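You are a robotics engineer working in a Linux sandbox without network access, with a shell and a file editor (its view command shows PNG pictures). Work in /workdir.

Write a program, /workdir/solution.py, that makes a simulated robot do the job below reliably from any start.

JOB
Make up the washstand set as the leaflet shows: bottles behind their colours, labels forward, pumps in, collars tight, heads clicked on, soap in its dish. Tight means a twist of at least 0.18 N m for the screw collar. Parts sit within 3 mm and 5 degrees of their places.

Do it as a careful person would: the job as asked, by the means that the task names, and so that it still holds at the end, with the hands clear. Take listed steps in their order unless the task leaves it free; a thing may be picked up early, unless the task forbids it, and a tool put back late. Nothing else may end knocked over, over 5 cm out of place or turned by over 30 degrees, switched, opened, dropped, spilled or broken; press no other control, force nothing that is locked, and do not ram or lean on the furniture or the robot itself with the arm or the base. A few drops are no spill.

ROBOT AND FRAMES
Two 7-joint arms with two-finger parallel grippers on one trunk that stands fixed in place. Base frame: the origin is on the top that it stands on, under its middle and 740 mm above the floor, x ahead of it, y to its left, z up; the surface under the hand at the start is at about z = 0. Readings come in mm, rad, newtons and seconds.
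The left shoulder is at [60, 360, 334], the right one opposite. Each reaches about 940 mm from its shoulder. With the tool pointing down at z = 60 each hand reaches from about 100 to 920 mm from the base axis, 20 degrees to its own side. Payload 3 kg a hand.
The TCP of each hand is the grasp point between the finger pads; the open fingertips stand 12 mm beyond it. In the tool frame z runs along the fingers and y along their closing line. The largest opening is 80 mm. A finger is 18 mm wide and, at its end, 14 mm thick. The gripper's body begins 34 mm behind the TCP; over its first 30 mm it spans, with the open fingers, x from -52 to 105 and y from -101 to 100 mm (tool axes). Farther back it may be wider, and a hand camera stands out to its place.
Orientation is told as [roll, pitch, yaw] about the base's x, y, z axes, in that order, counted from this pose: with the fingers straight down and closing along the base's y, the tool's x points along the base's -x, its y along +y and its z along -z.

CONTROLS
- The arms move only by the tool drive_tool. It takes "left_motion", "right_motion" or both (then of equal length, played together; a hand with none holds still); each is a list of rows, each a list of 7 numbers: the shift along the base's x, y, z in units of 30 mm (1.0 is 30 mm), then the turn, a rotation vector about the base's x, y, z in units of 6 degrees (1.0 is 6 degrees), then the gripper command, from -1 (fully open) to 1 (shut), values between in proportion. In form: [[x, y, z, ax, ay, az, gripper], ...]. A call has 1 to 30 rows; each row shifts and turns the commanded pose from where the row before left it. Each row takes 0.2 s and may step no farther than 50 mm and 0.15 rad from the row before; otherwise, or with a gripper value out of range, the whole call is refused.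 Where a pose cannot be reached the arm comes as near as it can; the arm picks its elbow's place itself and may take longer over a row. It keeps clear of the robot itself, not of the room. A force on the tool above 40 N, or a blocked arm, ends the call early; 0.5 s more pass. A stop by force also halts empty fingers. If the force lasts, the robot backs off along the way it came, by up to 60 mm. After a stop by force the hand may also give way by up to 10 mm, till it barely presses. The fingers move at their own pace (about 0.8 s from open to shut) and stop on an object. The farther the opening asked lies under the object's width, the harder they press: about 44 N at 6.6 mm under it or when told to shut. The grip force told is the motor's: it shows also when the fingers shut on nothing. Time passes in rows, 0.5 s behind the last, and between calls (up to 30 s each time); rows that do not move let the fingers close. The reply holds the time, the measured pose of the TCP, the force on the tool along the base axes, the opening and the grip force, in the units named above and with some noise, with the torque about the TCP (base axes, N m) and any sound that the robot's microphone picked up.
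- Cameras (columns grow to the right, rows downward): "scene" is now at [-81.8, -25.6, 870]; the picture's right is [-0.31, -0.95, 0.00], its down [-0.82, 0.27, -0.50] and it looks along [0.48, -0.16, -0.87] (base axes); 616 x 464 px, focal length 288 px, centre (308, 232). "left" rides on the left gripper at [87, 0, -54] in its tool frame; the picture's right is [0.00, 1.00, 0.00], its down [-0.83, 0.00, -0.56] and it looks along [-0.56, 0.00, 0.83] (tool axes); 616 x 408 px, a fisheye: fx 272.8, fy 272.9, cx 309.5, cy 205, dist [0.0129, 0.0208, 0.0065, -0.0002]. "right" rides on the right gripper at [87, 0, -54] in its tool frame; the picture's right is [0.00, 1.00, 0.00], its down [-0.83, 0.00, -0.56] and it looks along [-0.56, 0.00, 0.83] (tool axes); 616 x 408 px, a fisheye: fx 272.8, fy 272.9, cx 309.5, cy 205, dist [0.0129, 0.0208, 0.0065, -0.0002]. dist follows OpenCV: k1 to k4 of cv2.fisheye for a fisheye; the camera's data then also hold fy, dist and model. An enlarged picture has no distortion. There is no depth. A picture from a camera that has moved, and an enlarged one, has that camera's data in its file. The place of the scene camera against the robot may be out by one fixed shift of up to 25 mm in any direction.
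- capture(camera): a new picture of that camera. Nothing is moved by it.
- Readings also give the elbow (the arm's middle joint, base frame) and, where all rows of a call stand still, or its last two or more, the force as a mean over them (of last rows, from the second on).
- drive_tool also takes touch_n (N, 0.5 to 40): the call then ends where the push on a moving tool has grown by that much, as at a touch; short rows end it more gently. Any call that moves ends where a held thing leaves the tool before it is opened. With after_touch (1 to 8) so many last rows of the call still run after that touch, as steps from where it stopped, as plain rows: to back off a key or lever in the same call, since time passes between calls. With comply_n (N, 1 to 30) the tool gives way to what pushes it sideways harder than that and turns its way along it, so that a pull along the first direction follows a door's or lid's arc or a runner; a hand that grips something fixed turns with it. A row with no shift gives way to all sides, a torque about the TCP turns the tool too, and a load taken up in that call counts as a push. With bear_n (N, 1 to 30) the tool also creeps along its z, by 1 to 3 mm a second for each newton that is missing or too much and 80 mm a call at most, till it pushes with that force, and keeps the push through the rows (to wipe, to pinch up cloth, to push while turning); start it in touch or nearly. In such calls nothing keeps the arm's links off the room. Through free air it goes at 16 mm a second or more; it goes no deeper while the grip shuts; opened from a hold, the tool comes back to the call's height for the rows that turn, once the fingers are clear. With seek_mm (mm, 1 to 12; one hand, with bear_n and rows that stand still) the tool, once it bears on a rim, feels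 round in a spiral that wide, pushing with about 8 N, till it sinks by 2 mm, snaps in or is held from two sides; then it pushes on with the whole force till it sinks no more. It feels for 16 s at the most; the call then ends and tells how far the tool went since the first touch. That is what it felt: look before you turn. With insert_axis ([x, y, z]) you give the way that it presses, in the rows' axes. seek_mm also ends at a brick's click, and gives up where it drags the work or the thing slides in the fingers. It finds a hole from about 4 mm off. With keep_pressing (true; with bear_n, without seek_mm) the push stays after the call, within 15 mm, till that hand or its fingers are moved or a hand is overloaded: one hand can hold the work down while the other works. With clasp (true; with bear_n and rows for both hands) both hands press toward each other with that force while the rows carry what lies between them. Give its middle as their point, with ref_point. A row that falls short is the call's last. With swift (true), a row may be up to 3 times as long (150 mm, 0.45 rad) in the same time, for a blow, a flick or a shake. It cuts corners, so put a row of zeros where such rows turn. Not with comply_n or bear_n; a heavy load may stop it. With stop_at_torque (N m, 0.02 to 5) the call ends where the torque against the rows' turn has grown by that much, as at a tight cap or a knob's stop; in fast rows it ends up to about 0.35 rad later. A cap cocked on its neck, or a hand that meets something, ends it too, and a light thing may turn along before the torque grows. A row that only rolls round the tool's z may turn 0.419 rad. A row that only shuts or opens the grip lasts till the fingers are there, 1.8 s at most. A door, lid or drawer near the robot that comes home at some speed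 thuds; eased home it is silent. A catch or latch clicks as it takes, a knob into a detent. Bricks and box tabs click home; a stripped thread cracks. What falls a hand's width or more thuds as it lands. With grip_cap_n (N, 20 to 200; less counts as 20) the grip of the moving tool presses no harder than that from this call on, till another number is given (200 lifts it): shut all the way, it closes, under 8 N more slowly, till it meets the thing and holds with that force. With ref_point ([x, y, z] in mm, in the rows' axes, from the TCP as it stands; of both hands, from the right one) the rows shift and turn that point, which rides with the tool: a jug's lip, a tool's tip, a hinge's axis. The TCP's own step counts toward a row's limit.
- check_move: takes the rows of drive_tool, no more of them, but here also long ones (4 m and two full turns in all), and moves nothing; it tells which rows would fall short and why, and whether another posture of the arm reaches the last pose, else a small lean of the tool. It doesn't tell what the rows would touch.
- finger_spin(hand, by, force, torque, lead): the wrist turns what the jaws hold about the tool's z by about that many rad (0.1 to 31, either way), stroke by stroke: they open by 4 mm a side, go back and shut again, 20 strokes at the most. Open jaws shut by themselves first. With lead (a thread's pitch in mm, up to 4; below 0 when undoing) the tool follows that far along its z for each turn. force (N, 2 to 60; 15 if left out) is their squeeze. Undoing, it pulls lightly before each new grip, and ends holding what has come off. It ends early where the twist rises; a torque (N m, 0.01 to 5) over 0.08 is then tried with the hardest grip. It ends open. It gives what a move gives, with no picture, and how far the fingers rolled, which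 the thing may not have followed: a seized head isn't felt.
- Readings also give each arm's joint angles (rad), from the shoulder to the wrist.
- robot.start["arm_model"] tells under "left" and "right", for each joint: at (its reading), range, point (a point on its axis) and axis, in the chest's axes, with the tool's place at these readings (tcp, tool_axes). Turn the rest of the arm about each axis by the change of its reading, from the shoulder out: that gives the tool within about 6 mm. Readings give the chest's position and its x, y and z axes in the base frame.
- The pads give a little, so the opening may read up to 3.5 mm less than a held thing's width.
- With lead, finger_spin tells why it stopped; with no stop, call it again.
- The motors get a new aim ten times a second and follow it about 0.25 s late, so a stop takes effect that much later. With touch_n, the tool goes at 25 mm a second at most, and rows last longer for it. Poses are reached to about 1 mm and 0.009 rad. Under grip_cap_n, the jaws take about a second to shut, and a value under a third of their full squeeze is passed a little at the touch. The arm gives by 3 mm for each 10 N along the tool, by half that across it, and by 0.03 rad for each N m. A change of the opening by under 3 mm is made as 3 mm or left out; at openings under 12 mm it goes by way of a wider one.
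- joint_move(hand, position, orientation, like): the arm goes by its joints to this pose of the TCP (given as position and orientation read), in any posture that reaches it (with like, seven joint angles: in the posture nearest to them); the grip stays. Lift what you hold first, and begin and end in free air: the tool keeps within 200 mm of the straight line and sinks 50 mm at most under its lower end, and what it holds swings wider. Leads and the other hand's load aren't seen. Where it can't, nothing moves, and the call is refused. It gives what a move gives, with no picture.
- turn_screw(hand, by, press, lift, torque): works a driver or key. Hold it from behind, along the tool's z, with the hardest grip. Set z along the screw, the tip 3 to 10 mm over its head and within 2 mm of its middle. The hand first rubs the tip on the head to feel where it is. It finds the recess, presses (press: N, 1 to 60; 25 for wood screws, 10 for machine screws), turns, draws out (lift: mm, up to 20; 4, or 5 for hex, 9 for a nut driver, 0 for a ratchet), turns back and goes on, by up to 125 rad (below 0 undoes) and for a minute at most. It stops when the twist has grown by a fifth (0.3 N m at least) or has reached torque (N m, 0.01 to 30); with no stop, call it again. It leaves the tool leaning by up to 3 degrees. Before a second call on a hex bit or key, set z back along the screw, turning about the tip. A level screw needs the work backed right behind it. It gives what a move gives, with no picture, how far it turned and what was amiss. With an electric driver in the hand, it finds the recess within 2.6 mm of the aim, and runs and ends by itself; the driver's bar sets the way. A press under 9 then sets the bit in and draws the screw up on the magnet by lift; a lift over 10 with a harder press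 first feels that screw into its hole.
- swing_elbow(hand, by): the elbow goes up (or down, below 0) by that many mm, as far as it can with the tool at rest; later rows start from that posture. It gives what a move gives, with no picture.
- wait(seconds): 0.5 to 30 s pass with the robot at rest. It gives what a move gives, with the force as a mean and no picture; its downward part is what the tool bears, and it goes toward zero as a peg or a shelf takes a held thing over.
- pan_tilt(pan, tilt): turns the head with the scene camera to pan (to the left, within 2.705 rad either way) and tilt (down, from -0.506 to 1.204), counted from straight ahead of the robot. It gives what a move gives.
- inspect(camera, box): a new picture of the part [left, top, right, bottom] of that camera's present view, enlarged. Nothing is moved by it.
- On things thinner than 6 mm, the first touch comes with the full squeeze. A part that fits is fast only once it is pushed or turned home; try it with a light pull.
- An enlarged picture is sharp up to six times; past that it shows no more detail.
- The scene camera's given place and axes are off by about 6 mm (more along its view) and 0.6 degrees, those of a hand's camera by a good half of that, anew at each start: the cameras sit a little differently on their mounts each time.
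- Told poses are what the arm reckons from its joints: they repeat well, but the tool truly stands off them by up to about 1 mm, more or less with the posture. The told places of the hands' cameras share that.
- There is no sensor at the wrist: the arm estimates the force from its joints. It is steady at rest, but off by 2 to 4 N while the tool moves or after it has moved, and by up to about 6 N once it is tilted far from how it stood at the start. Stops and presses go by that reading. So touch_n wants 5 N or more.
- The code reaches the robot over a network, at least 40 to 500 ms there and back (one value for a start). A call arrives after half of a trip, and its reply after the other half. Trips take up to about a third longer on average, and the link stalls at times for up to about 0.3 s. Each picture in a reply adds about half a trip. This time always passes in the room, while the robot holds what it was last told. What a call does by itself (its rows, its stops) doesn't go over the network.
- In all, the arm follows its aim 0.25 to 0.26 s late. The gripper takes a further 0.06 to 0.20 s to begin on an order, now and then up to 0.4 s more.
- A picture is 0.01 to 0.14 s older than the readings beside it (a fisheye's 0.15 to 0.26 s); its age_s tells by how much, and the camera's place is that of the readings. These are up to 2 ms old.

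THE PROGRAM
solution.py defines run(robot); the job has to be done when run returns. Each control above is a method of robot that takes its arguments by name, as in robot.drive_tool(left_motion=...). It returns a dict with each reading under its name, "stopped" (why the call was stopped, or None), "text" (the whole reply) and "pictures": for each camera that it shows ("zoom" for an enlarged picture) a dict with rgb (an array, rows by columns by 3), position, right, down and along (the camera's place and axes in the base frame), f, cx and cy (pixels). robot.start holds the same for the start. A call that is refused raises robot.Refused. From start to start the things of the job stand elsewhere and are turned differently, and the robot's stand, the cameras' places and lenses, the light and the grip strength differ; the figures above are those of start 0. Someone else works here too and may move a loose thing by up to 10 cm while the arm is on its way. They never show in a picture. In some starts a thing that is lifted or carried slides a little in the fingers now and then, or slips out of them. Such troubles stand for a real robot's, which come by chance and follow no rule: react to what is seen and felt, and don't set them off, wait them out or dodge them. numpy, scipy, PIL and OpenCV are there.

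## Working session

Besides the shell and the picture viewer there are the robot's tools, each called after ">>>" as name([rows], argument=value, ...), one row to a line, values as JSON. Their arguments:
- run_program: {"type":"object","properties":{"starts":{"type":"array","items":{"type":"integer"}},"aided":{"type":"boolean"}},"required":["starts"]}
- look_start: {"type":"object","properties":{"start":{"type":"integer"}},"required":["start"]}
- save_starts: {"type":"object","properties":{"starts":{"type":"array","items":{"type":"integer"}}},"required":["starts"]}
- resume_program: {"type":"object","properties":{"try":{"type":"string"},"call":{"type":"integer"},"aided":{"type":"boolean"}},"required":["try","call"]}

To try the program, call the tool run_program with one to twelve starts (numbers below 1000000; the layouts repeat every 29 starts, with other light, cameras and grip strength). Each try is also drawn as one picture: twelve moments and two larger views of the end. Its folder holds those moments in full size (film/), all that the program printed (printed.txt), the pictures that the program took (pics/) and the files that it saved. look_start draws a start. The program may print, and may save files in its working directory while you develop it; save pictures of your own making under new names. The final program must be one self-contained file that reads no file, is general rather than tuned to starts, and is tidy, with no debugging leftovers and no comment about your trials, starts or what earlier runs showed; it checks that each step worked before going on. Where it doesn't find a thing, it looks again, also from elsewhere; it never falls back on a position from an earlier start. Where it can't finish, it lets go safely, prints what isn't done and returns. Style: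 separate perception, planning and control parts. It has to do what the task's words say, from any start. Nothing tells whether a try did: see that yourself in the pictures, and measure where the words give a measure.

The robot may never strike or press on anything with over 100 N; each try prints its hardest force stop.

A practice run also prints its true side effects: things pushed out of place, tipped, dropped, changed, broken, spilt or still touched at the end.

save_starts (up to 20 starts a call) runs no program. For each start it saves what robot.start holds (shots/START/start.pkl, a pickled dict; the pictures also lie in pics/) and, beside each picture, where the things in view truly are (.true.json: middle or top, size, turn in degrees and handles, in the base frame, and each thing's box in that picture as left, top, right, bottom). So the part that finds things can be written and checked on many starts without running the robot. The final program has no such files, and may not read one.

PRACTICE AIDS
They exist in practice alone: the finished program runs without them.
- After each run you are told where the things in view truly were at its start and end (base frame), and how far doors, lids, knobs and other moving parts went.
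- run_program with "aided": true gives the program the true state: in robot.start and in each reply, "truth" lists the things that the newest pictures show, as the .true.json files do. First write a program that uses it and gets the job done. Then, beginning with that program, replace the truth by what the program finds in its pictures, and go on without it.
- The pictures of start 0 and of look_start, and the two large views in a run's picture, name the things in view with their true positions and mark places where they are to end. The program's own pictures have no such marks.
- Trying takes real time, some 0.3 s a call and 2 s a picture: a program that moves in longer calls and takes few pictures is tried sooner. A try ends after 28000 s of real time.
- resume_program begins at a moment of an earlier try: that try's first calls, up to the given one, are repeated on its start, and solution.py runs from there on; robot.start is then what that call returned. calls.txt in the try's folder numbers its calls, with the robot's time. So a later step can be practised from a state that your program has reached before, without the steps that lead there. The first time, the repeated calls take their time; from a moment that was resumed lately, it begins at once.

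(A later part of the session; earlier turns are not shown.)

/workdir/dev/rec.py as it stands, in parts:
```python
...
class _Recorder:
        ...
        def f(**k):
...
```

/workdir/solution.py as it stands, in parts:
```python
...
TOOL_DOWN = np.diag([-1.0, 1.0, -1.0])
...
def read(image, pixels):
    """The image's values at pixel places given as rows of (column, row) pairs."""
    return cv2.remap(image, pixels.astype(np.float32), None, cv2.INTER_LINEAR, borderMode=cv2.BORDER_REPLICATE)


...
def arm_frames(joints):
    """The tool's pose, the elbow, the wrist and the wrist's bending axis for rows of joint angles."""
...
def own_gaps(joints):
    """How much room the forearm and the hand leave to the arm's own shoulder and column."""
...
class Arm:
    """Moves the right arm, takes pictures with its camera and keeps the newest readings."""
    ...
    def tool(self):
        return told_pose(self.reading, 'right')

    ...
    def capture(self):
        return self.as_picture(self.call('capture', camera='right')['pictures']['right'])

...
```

```bash
cd /workdir && cat dev/rec.py | head -50; cat > dev/z8.py <<'E'
def run(robot):
    arm=Arm.__new__(Arm); arm.robot=robot; arm.reading=dict(robot.start); arm.snaps=0
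    def jm(q,like=True):
        T=arm_frames(q[None])[0][0]; o=Rotation.from_matrix(T[:3,:3]@TOOL_DOWN).as_euler('xyz')
        try: r=robot.joint_move(hand='right',position=T[:3,3].tolist(),orientation=o.tolist(),**({'like':q.tolist()} if like else {})); arm.reading.update(r); return 'ok'
        except robot.Refused as e: return str(e)[:40]
    np.set_printoptions(precision=2,suppress=True)
    q0=arm.joints; print(q0)
    for g in ([-1.51,-0.16,1.01,2.86,1.43,0.29,0.59],[-1.18,-0.88,0.64,3.01,0.79,1.02,1.32]):
        for q in np.linspace(arm.joints,g,9)[1:]:
            print(q,jm(q),arm.joints,arm.tool[:3,3].round(),own_gaps(q[None]).round())
E
python3 - <<'E'
import glob
parts=sorted(glob.glob('src/p*.py'),key=lambda f:f.split('/')[1].split('_')[0])
open('solution.py','w').write(''.join(open(f).read() for f in parts)+'\n'+open('dev/z8.py').read())
E
sed -n 508,513p runs/037_start23/calls.txt | cut -c1-150
```

```text
# ---- development recorder (not part of the final program) ----
import pickle as _pickle, time as _time, traceback as _tb
class _Recorder:
    def __init__(s, robot):
        s._r=robot; s.start=robot.start; s.Refused=robot.Refused; s.log=[('start',{},s._pack(robot.start))]; s.truth=robot.start.get('truth'); s.seen={}
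    def _pack(s,r):
        r=dict(r)
        if r.get('pictures'): r['pictures']={k:{**v,'rgb':cv2.imencode('.png',v['rgb'],[cv2.IMWRITE_PNG_COMPRESSION,1])[1].tobytes()} for k,v in r['pictures'].items()}
        return r
    def __getattr__(s,name):
        def f(**k):
            try: r=getattr(s._r,name)(**k)
            except s.Refused as e:
                s.log.append((name,k,str(e))); globals().get("QUIET") or dbg('REFUSED',name,e); raise
            s.log.append((name,k,s._pack(r)))
            if r.get('truth'): s.truth=r['truth']
            odd=[l for l in r['text'].split('\n') if not l.startswith(('t:','left_','right_','chest','head pan','left joints','right joints','taken','stops so far')) and 'times; it has an f' not in l and 'changed by as much as was asked' not in l and 'torque grew by' not in l and l.strip()]
            if odd and name!="check_move" and not globals().get("QUIET"): dbg(name+':',' | '.join(odd)[:400])
            return r
        return f
_REC=None
def dbg(*a): print(f'[{len(_REC.log)-1}]' if _REC else '',*a,file=_OUT,flush=True)
_OUT=open('dbg.txt','w')
_run=run
def run(robot):
    global _REC
    np.set_printoptions(precision=2,suppress=True,linewidth=200)
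    _REC=_Recorder(robot); t0=_time.process_time()
    try: _run(_REC)
    except Exception as e: _tb.print_exc(file=_OUT); _OUT.flush(); print('EXC',repr(e)[:150])
    finally:
        _pickle.dump(_REC.log,open('log.pkl','wb')); print('calls',len(_REC.log)-1,'pictures',sum(l[0] in('capture','inspect') for l in _REC.log),'cpu',round(_time.process_time()-t0))
508 918.5 s drive_tool
509 920.2 s drive_tool
510 921.9 s drive_tool
511 924.8 s drive_tool
512 927.7 s drive_tool
513 929.9 s joint_move
```

>>> resume_program(try="runs/037_start23", call=510)

```text
start 23: the program ran to its end; ended at 939 s after 16 calls; force stops 0; side effects: set head1 is still touched; picture: runs/038_start23/film.png
truly, at the start (base frame, mm): cement caddy middle [285.0, -212.0, 18.0], turned -35.0 degrees; yellow pump bottle middle [347.0, 118.0, 57.0], turned -141.0 degrees; pump insert middle [408.0, -430.0, 89.0], turned -67.0 degrees; green pump bottle middle [244.0, 9.0, 57.0], turned -101.0 degrees; pump insert middle [431.0, -485.0, 89.0], turned -67.0 degrees; purple pump bottle middle [403.0, 21.0, 57.0], turned -73.0 degrees; pump insert middle [455.0, -541.0, 89.0], turned -67.0 degrees; pink soap cake middle [95.0, 6.0, 12.0], turned -61.0 degrees; screw collar middle [221.0, -455.0, 9.0], turned -102.0 degrees; pump head middle [312.0, -448.0, 20.0], turned 90.0 degrees; screw collar middle [150.0, -522.0, 9.0], turned -81.0 degrees; pump head middle [312.0, -510.0, 20.0], turned 90.0 degrees; screw collar middle [205.0, -551.0, 9.0], turned -111.0 degrees; pump head middle [312.0, -572.0, 20.0], turned 90.0 degrees; washstand set leaflet middle [591.0, -108.0, 133.0], turned -97.0 degrees; peg board middle [300.0, -510.0, 8.0], turned -90.0 degrees
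truly, at the end (base frame, mm): cement caddy middle [285.0, -212.0, 18.0], turned -35.0 degrees; yellow pump bottle middle [241.0, -137.0, 69.0], turned -36.0 degrees; pump insert middle [305.0, -184.0, 89.0], turned -35.0 degrees; green pump bottle middle [306.0, -184.0, 69.0], turned -37.0 degrees; pump insert middle [371.0, -230.0, 89.0], turned 23.0 degrees; purple pump bottle middle [371.0, -230.0, 69.0], turned -37.0 degrees; pump insert middle [241.0, -137.0, 89.0], turned -77.0 degrees; pink soap cake middle [95.0, 6.0, 12.0], turned -61.0 degrees; screw collar middle [371.0, -230.0, 121.0], turned 163.0 degrees; pump head middle [312.0, -449.0, 20.0], turned 90.0 degrees; screw collar middle [306.0, -184.0, 121.0], turned -156.0 degrees; pump head middle [311.0, -510.0, 217.0], turned 97.0 degrees; pump head middle [234.0, -146.0, 159.0], turned -35.0 degrees; peg board middle [300.0, -511.0, 8.0], turned -90.0 degrees; pump stand middle [431.0, -485.0, 62.0], turned -67.0 degrees
[-1.84  0.56  1.38  2.71  2.08 -0.45 -0.14]
[-1.8   0.47  1.33  2.73  1.99 -0.35 -0.05] ok [-1.79  0.47  1.32  2.72  2.02 -0.35 -0.07] [ 304. -528.   79.] [70.]
[-1.76  0.38  1.29  2.75  1.91 -0.26  0.05] ok [-1.77  0.39  1.29  2.76  1.89 -0.27  0.07] [ 310. -542.   77.] [74.]
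[-1.72  0.29  1.24  2.77  1.83 -0.17  0.14] ok [-1.71  0.3   1.23  2.75  1.87 -0.18  0.09] [ 316. -555.   80.] [69.]
[-1.68  0.2   1.19  2.79  1.75 -0.08  0.23] ok [-1.6   0.16  1.12  2.8   1.73 -0.04  0.27] [ 324. -565.   85.] [64.]
[-1.63  0.11  1.15  2.81  1.67  0.01  0.32] ok [-1.59  0.1   1.1   2.81  1.67  0.02  0.33] [ 330. -573.   93.] [60.]
[-1.59  0.02  1.1   2.82  1.59  0.11  0.41] ok [-1.6   0.02  1.11  2.82  1.59  0.11  0.41] [ 335. -577.  102.] [57.]
[-1.55 -0.07  1.06  2.84  1.51  0.2   0.5 ] ok [-1.46 -0.06  0.96  2.84  1.52  0.19  0.48] [ 339. -579.  113.] [54.]
[-1.51 -0.16  1.01  2.86  1.43  0.29  0.59] ok [-1.46 -0.15  0.95  2.86  1.42  0.28  0.59] [ 343. -578.  125.] [52.]
[-1.42 -0.24  0.91  2.88  1.34  0.37  0.68] ok [-1.36 -0.22  0.85  2.88  1.34  0.35  0.68] [ 345. -575.  138.] [53.]
[-1.39 -0.33  0.87  2.9   1.27  0.46  0.77] ok [-1.35 -0.32  0.84  2.9   1.26  0.45  0.77] [ 346. -570.  152.] [52.]
[-1.35 -0.42  0.84  2.92  1.19  0.56  0.86] ok [-1.38 -0.43  0.86  2.92  1.2   0.57  0.85] [ 344. -563.  166.] [51.]
[-1.32 -0.51  0.8   2.94  1.11  0.65  0.95] ok [-1.31 -0.51  0.78  2.94  1.1   0.65  0.96] [ 339. -554.  179.] [50.]
[-1.28 -0.61  0.76  2.95  1.03  0.74  1.05] ok [-1.25 -0.59  0.72  2.96  1.    0.72  1.06] [ 333. -544.  192.] [50.]
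[-1.25 -0.7   0.72  2.97  0.95  0.83  1.14] ok [-1.21 -0.68  0.68  2.98  0.92  0.81  1.16] [ 324. -534.  204.] [51.]
[-1.21 -0.79  0.68  2.99  0.87  0.93  1.23] ok [-1.18 -0.77  0.64  3.    0.84  0.9   1.25] [ 312. -523.  215.] [47.]
[-1.18 -0.88  0.64  3.01  0.79  1.02  1.32] ok [-1.19 -0.89  0.65  3.01  0.8   1.03  1.31] [ 298. -512.  225.] [32.]
```

```bash
cd /workdir && sed -n 1,40p src/p1_shapes.py; grep -n "class Trouble" -A14 src/p1_shapes.py; grep -n "class Calibration" -B3 -A42 src/p2_see.py; grep -n "def wood_tints" -A14 src/p*.py; grep -n "class Scene" -A52 src/p3_find.py; grep -n "def is_there" -A12 src/p3_find.py; grep -n "def find_bare_table" -A22 src/p3_find.py; grep -n "^TABLE\|^CAMERA_IN" -A2 src/p*.py; sed -n 274,299p src/p4_plan.py; grep -n "mount_slack\|\.mount" src/p2_see.py src/p3_find.py
```

```text
"""Makes up the washstand set with the right arm and its hand camera.

The file has five parts: geometry and shapes, perception, planning, control and the job.
Lengths are in mm and angles in rad; a pose is a 4 x 4 matrix in the base frame.
"""
import copy
import itertools
from contextlib import suppress
from dataclasses import dataclass, field

import cv2
import numpy as np
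from scipy.spatial import cKDTree
from scipy.spatial.transform import Rotation

# ======================================================================================
# Geometry and shapes
# ======================================================================================

DEG = np.pi / 180
UP = np.array([0.0, 0.0, 1.0])
TOOL_DOWN = np.diag([-1.0, 1.0, -1.0])
CORNERS = np.array(list(itertools.product((0, 1), repeat=3)))


class Trouble(Exception):
    """A step did not go as planned."""


class NoWay(Trouble):
    """The arm cannot get to a pose, but has touched nothing."""


class Gone(Trouble):
    """The fingers have found a part missing from the set."""


def turn(axis, angle):
    """Rotation matrices about a coordinate axis (0, 1 or 2), one for each angle."""
    angle = np.asarray(angle, float)
26:class Trouble(Exception):
27-    """A step did not go as planned."""
28-
29-
30-class NoWay(Trouble):
31-    """The arm cannot get to a pose, but has touched nothing."""
32-
33-
34-class Gone(Trouble):
35-    """The fingers have found a part missing from the set."""
36-
37-
38-def turn(axis, angle):
39-    """Rotation matrices about a coordinate axis (0, 1 or 2), one for each angle."""
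40-    angle = np.asarray(angle, float)
80-
81-
82-@dataclass
83:class Calibration:
84-    """What is learnt about the hand camera at the start."""
85-    mount: np.ndarray = field(default_factory=lambda: np.eye(4))   # its true pose against the told one
86-    wood: np.ndarray = None                                        # the table's tints
87-
88-
89-class Picture:
90-    """A picture of the hand camera, with the hand as it stood."""
91-
92-    def __init__(self, data, calibration, hand):
93-        self.rgb, self.calibration, self.hand = data['rgb'], calibration, hand
94-        self.lens = {key: value for key, value in data.items() if key != 'rgb'}
95-        left, _, right = np.linalg.svd(np.stack([data['right'], data['down'], data['along']], 1))
96-        self.told = make_pose(data['position'], left @ right)
97-        self.maps = {}
98-
99-    @property
100-    def camera(self):
101-        return self.told @ self.calibration.mount
102-
103-    @property
104-    def eye(self):
105-        return self.camera[:3, 3]
106-
107-    def project(self, points):
108-        camera = self.camera
109-        return to_pixels(self.lens, (points - camera[:3, 3]) @ camera[:3, :3])
110-
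111-    def shows(self, points, blockers=()):
112-        pixels = self.project(points)
113-        inside = ((pixels > 4) & (pixels < np.array(self.rgb.shape[1::-1]) - 5)).all(1)
114-        inside &= unit(points - self.eye) @ self.camera[:3, 2] > 0.5
115-        inside[inside] = ~blocked(self.eye, points[inside], [self.hand, *blockers])
116-        return inside
117-
118-    def map(self, name):
119-        """The smoothed picture ('rgb'), or how like a colour each pixel is."""
120-        if name not in self.maps:
121-            if name == 'rgb':
122-                self.maps[name] = cv2.GaussianBlur(self.rgb.astype(np.float32), (0, 0), 0.8)
123-            else:
124-                against_wood = np.moveaxis(tints(self.rgb) - self.calibration.wood, 2, 0)
125-                self.maps[name] = COLOURS[name](*against_wood).astype(np.float32)
src/p3_find.py:18:def wood_tints(pictures):
src/p3_find.py-19-    """The usual tints of the table, from the stretch before the arm where most of it is bare."""
src/p3_find.py-20-    points = table_points(0)[::7]
src/p3_find.py-21-    points = points[(abs(points[:, 0] - 330) < 230) & (abs(points[:, 1] + 280) < 330)]
src/p3_find.py-22-    return np.median(np.vstack([read(tints(picture.rgb), picture.project(points[picture.shows(points)])[None])[0]
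src/p3_find.py-23-                                for picture in pictures if picture.shows(points).any()]), 0)
src/p3_find.py-24-
src/p3_find.py-25-
src/p3_find.py-26-def plan_views(pictures, colours, height, blockers=()):
src/p3_find.py-27-    """Maps of the table: how like each colour a place at this height looks in the pictures that show it."""
src/p3_find.py-28-    points = table_points(height)
src/p3_find.py-29-    sums, weights = np.zeros((len(colours),) + TABLE.shape[:2]), 1e-9
src/p3_find.py-30-    for picture in pictures:
src/p3_find.py-31-        sights = points - picture.eye
src/p3_find.py-32-        weight = picture.shows(points, blockers) * (sights[:, 2] / (sights ** 2).sum(1)) ** 2 * 1e5
269:class Scene:
270-    """What is known to be on the table."""
271-
272-    def __init__(self):
273-        self.things = [Thing('mast', MAST, np.eye(4))]
274-        self.foot = self.add('arm foot', ARM_FOOT, flat_pose(*SHOULDER[:2]))
275-        self.add('arm foot', ARM_FOOT, flat_pose(*LEFT_SHOULDER[:2]))
276-        self.stand = None
277-        self.bare = None         # places on the table where a part can be put down
278-        self.barred = []         # tool poses that have let the arm down
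279-
280-    def add(self, *arguments):
281-        self.things.append(Thing(*arguments))
282-        return self.things[-1]
283-
284-    def others(self, *left_out):
285-        return [thing for thing in self.things if thing not in left_out]
286-
287-    def screens(self, *left_out):
288-        return [thing.screen for thing in self.others(*left_out)]
289-
290-    def fixed(self):
291-        return [thing for thing in self.things if thing.seated or not thing.kind]
292-
293-    def missing(self, kind, colour):
294-        """So many parts of a kind and colour are yet to be found."""
295-        return kind.number - sum(thing.kind is kind and thing.colour == colour for thing in self.things)
296-
297-    def add_part(self, kind, colour, pose):
298-        return self.add(f'{colour} bottle' if kind is BOTTLES else kind.name, kind.shape, pose, colour, kind)
299-
300-    def holes(self):
301-        """The poses of pumps in the stand."""
302-        return [self.stand.pose @ flat_pose(x, 0, STAND_TOP) for x in STAND_HOLES]
303-
304-    def part_at(self, point, *left_out):
305-        """The part that stands or lies at a point of the table, if there is one."""
306-        for part in self.others(*left_out):
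307-            if part.kind and np.linalg.norm((place(part.pose, part.shape.skin) - point)[:, :2], axis=1).min() < 9:
308-                return part
309-        return None
310-
311-    def loose(self, kind, colour=None):
312-        return [thing for thing in self.things
313-                if thing.kind is kind and not thing.seated and colour in (None, thing.colour)]
127:def is_there(pictures, part):
128-    """Whether wide pictures show a part's colour at its place, or don't show that place at all."""
129-    bulk = place(part.pose, part.shape.bulk)[None]
130-    readings = [max(picture.likeness(shade, bulk)[0] for shade in SHADES.get(part.colour, [part.colour]))
131-                for picture in pictures if picture.shows(bulk)[0]]
132-    return not readings or np.mean(readings) > 0.4
133-
134-
135-def mark_colours(pictures, caddy):
136-    """The colour of the mark before each pocket."""
137-    def likeness(colour, x):
138-        mark = sheet((x - 18, MARK_Y - 2, BLOCK_TOP), np.array((36, 0, 0)), np.array((0, 4, 0)), (4, 4))
139-        mark = place(caddy.pose, mark)
117:def find_bare_table(pictures, things):
118-    """Places amid the things where nothing but the table's wood is seen for some way around."""
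119-    wood = plan_views(pictures, ('wood',), 0, [thing.screen for thing in things])[0]
120-    amid = np.zeros(wood.shape, np.uint8)
121-    cells = np.array([(thing.pose[:2, 3] - TABLE[0, 0]) / CELL for thing in things], np.int32)
122-    cv2.fillConvexPoly(amid, cv2.convexHull(cells[:, ::-1].copy()), 1)
123-    bare = cv2.erode(cv2.blur(wood, (5, 5)), np.ones((17, 17))) * amid
124-    return TABLE[::4, ::4][bare[::4, ::4] > 0.5]
125-
126-
127-def is_there(pictures, part):
128-    """Whether wide pictures show a part's colour at its place, or don't show that place at all."""
129-    bulk = place(part.pose, part.shape.bulk)[None]
130-    readings = [max(picture.likeness(shade, bulk)[0] for shade in SHADES.get(part.colour, [part.colour]))
131-                for picture in pictures if picture.shows(bulk)[0]]
132-    return not readings or np.mean(readings) > 0.4
133-
134-
135-def mark_colours(pictures, caddy):
136-    """The colour of the mark before each pocket."""
137-    def likeness(colour, x):
138-        mark = sheet((x - 18, MARK_Y - 2, BLOCK_TOP), np.array((36, 0, 0)), np.array((0, 4, 0)), (4, 4))
139-        mark = place(caddy.pose, mark)
src/p2_see.py:7:CAMERA_IN_TOOL = make_pose((86.4, 0, -53.9), [[0, -0.8267, -0.5626], [1, 0, 0], [0, -0.5626, 0.8267]])
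src/p2_see.py-8-COARSE = (14, 10, 7, 5, 3.5)     # how far an outline looks for its edges, step by step
src/p2_see.py-9-FINE = (2.5, 1.6, 1.0, 0.7, 0.7)
--
src/p3_find.py:4:TABLE = np.stack(np.meshgrid(np.arange(-120, 880, CELL), np.arange(-840, 300, CELL), indexing='ij'), -1)
src/p3_find.py-5-ON_TABLE = (30, 30, 0.01, 1e-4, 1e-4, 0.3)       # the slack of a thing that stands on the table
src/p3_find.py-6-
            yield [start, *joints, goal]


def search_route(is_free, start, goal):
    """A way between two postures from two random trees that grow toward easy postures and toward each other."""
    random = np.random.default_rng(0)
    azimuths = random.uniform(-1.5, 1.7, 300)
    easy, strain = postures(np.array([
        make_pose(place(flat_pose(*SHOULDER[:2], 0, azimuth), random.uniform((280, 0, 100), (600, 0, 450))),
                  tool_rotation(random.uniform(-np.pi, np.pi), random.uniform(-0.4, 0.4))) for azimuth in azimuths]))
    trees = [[[start]], [[goal]]]        # a node is the whole way to it
    for index, target in enumerate(easy[strain < 4]):
        own, other = trees[index % 2], trees[1 - index % 2]
        for _ in range(4):
            way = min(own, key=lambda way: np.linalg.norm(way[-1] - target))
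            step = way[-1] + random.uniform(0.15, 0.9) * unit(unit(target - way[-1]) + random.normal(0, 0.25, 7))
            if not is_free([way[-1], step]):
                break
            own.append(way + [step])
            rest = min(other, key=lambda way: np.linalg.norm(way[-1] - step))
            if is_free([step, rest[-1]]):
                route = own[-1] + rest[::-1]
                return route[::-1] if index % 2 else route
    return None


src/p2_see.py:101:        return self.told @ self.calibration.mount
src/p2_see.py:245:             axes=np.eye(3), pivot=None, mount_slack=None):
src/p2_see.py:249:    of the shape, its middle if left out). With mount_slack the camera's mount is corrected in the same go.
src/p2_see.py:252:    firmness = 1 / np.r_[slack, np.full(6, 1e-6) if mount_slack is None else mount_slack] ** 2
src/p2_see.py:271:                      calibration.mount[:3, 3], rotation_vector(calibration.mount[:3, :3])]
src/p2_see.py:272:        drift[6:] *= mount_slack is not None
src/p2_see.py:280:        if mount_slack is not None:
src/p2_see.py:281:            calibration.mount = calibration.mount @ make_pose(step[6:9], from_rotation_vector(step[9:]))
```

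```bash
cd /workdir && cat > dev/z9.py <<'E'
def run(robot):
    import cv2
    ims=[]
    for hand,y in (('left',170),('right',-170)):
        robot.joint_move(hand=hand,position=[430,y,420],orientation=[0,0,0])
    robot.pan_tilt(pan=0.0,tilt=0.55)
    ims.append(robot.capture(camera='scene')['pictures']['scene']['rgb'])
    ims.append(robot.inspect(camera='scene',box=[120,100,496,384])['pictures']['zoom']['rgb'])
    cv2.imwrite('both.png',ims[1][...,::-1])
E
cp dev/z9.py solution.py
```

```text
(no output)
```

>>> run_program(starts=[26], aided=true)

```text
start 26: the program ran to its end; ended at 7 s after 5 calls; force stops 0; side effects: none; picture: runs/039_start26/film.png
truly, at the start (base frame, mm): cement caddy middle [250.0, -216.0, 18.0], turned 126.0 degrees; yellow pump bottle middle [355.0, 150.0, 57.0], turned -36.0 degrees; pump insert middle [473.0, -485.0, 89.0], turned -106.0 degrees; green pump bottle middle [177.0, 111.0, 57.0], turned -130.0 degrees; pump insert middle [456.0, -543.0, 89.0], turned -106.0 degrees; purple pump bottle middle [357.0, 14.0, 57.0], turned -49.0 degrees; pump insert middle [440.0, -601.0, 89.0], turned -106.0 degrees; pink soap cake middle [161.0, 18.0, 12.0], turned -113.0 degrees; screw collar middle [196.0, -427.0, 9.0], turned -85.0 degrees; pump head middle [333.0, -438.0, 20.0], turned 98.0 degrees; screw collar middle [125.0, -494.0, 9.0], turned -45.0 degrees; pump head middle [342.0, -499.0, 20.0], turned 98.0 degrees; screw collar middle [229.0, -532.0, 9.0], turned -93.0 degrees; pump head middle [331.0, -553.0, 20.0], turned 96.0 degrees; pump stand middle [456.0, -543.0, 62.0], turned -106.0 degrees; peg board middle [330.0, -501.0, 8.0], turned -82.0 degrees
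truly, at the end (base frame, mm): cement caddy middle [250.0, -216.0, 18.0], turned 126.0 degrees; yellow pump bottle middle [355.0, 150.0, 57.0], turned -36.0 degrees; pump insert middle [473.0, -485.0, 89.0], turned -106.0 degrees; green pump bottle middle [177.0, 111.0, 57.0], turned -130.0 degrees; pump insert middle [456.0, -543.0, 89.0], turned -106.0 degrees; purple pump bottle middle [357.0, 14.0, 57.0], turned -49.0 degrees; pump insert middle [440.0, -601.0, 89.0], turned -106.0 degrees; pink soap cake middle [161.0, 18.0, 12.0], turned -113.0 degrees; screw collar middle [196.0, -427.0, 9.0], turned -85.0 degrees; pump head middle [333.0, -438.0, 20.0], turned 98.0 degrees; screw collar middle [125.0, -494.0, 9.0], turned -45.0 degrees; pump head middle [342.0, -499.0, 20.0], turned 98.0 degrees; screw collar middle [229.0, -532.0, 9.0], turned -93.0 degrees; pump head middle [331.0, -553.0, 20.0], turned 96.0 degrees; washstand set leaflet middle [609.0, -186.0, 133.0], turned -74.0 degrees
```

View /workdir/runs/039_start26/both.png

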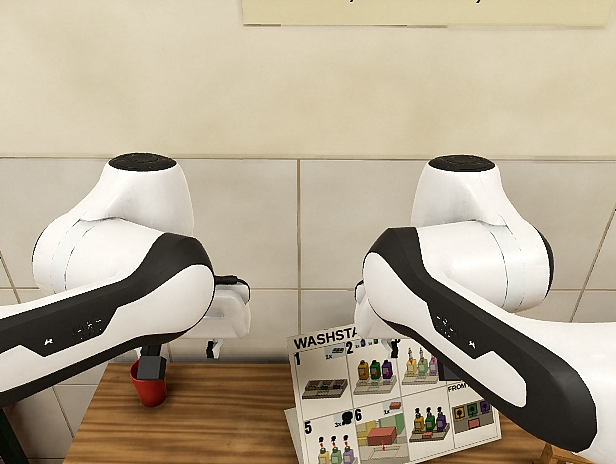

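```bash
cd /workdir && cat > solution.py <<'E'
def run(robot):
    import cv2
    for hand,y in (('left',140),('right',-140)):
        robot.joint_move(hand=hand,position=[230,y,520],orientation=[0,0.6,0])
    robot.pan_tilt(pan=0.0,tilt=0.6)
    cv2.imwrite('both.png',robot.capture(camera='scene')['pictures']['scene']['rgb'][...,::-1])
E
```

```text
(no output)
```

>>> run_program(starts=[26], aided=true)

```text
start 26: the program ran to its end; ended at 7 s after 4 calls; force stops 0; side effects: none; picture: runs/040_start26/film.png
truly, at the start (base frame, mm): cement caddy middle [250.0, -216.0, 18.0], turned 126.0 degrees; yellow pump bottle middle [355.0, 150.0, 57.0], turned -36.0 degrees; pump insert middle [473.0, -485.0, 89.0], turned -106.0 degrees; green pump bottle middle [177.0, 111.0, 57.0], turned -130.0 degrees; pump insert middle [456.0, -543.0, 89.0], turned -106.0 degrees; purple pump bottle middle [357.0, 14.0, 57.0], turned -49.0 degrees; pump insert middle [440.0, -601.0, 89.0], turned -106.0 degrees; pink soap cake middle [161.0, 18.0, 12.0], turned -113.0 degrees; screw collar middle [196.0, -427.0, 9.0], turned -85.0 degrees; pump head middle [333.0, -438.0, 20.0], turned 98.0 degrees; screw collar middle [125.0, -494.0, 9.0], turned -45.0 degrees; pump head middle [342.0, -499.0, 20.0], turned 98.0 degrees; screw collar middle [229.0, -532.0, 9.0], turned -93.0 degrees; pump head middle [331.0, -553.0, 20.0], turned 96.0 degrees; pump stand middle [456.0, -543.0, 62.0], turned -106.0 degrees; peg board middle [330.0, -501.0, 8.0], turned -82.0 degrees
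truly, at the end (base frame, mm): cement caddy middle [250.0, -216.0, 18.0], turned 126.0 degrees; yellow pump bottle middle [355.0, 150.0, 57.0], turned -36.0 degrees; pump insert middle [473.0, -485.0, 89.0], turned -106.0 degrees; green pump bottle middle [177.0, 111.0, 57.0], turned -130.0 degrees; pump insert middle [456.0, -543.0, 89.0], turned -106.0 degrees; purple pump bottle middle [357.0, 14.0, 57.0], turned -49.0 degrees; pump insert middle [440.0, -601.0, 89.0], turned -106.0 degrees; pink soap cake middle [161.0, 18.0, 12.0], turned -113.0 degrees; screw collar middle [196.0, -427.0, 9.0], turned -85.0 degrees; pump head middle [333.0, -438.0, 20.0], turned 98.0 degrees; screw collar middle [125.0, -494.0, 9.0], turned -45.0 degrees; pump head middle [342.0, -499.0, 20.0], turned 98.0 degrees; screw collar middle [229.0, -532.0, 9.0], turned -93.0 degrees; pump head middle [331.0, -553.0, 20.0], turned 96.0 degrees
```

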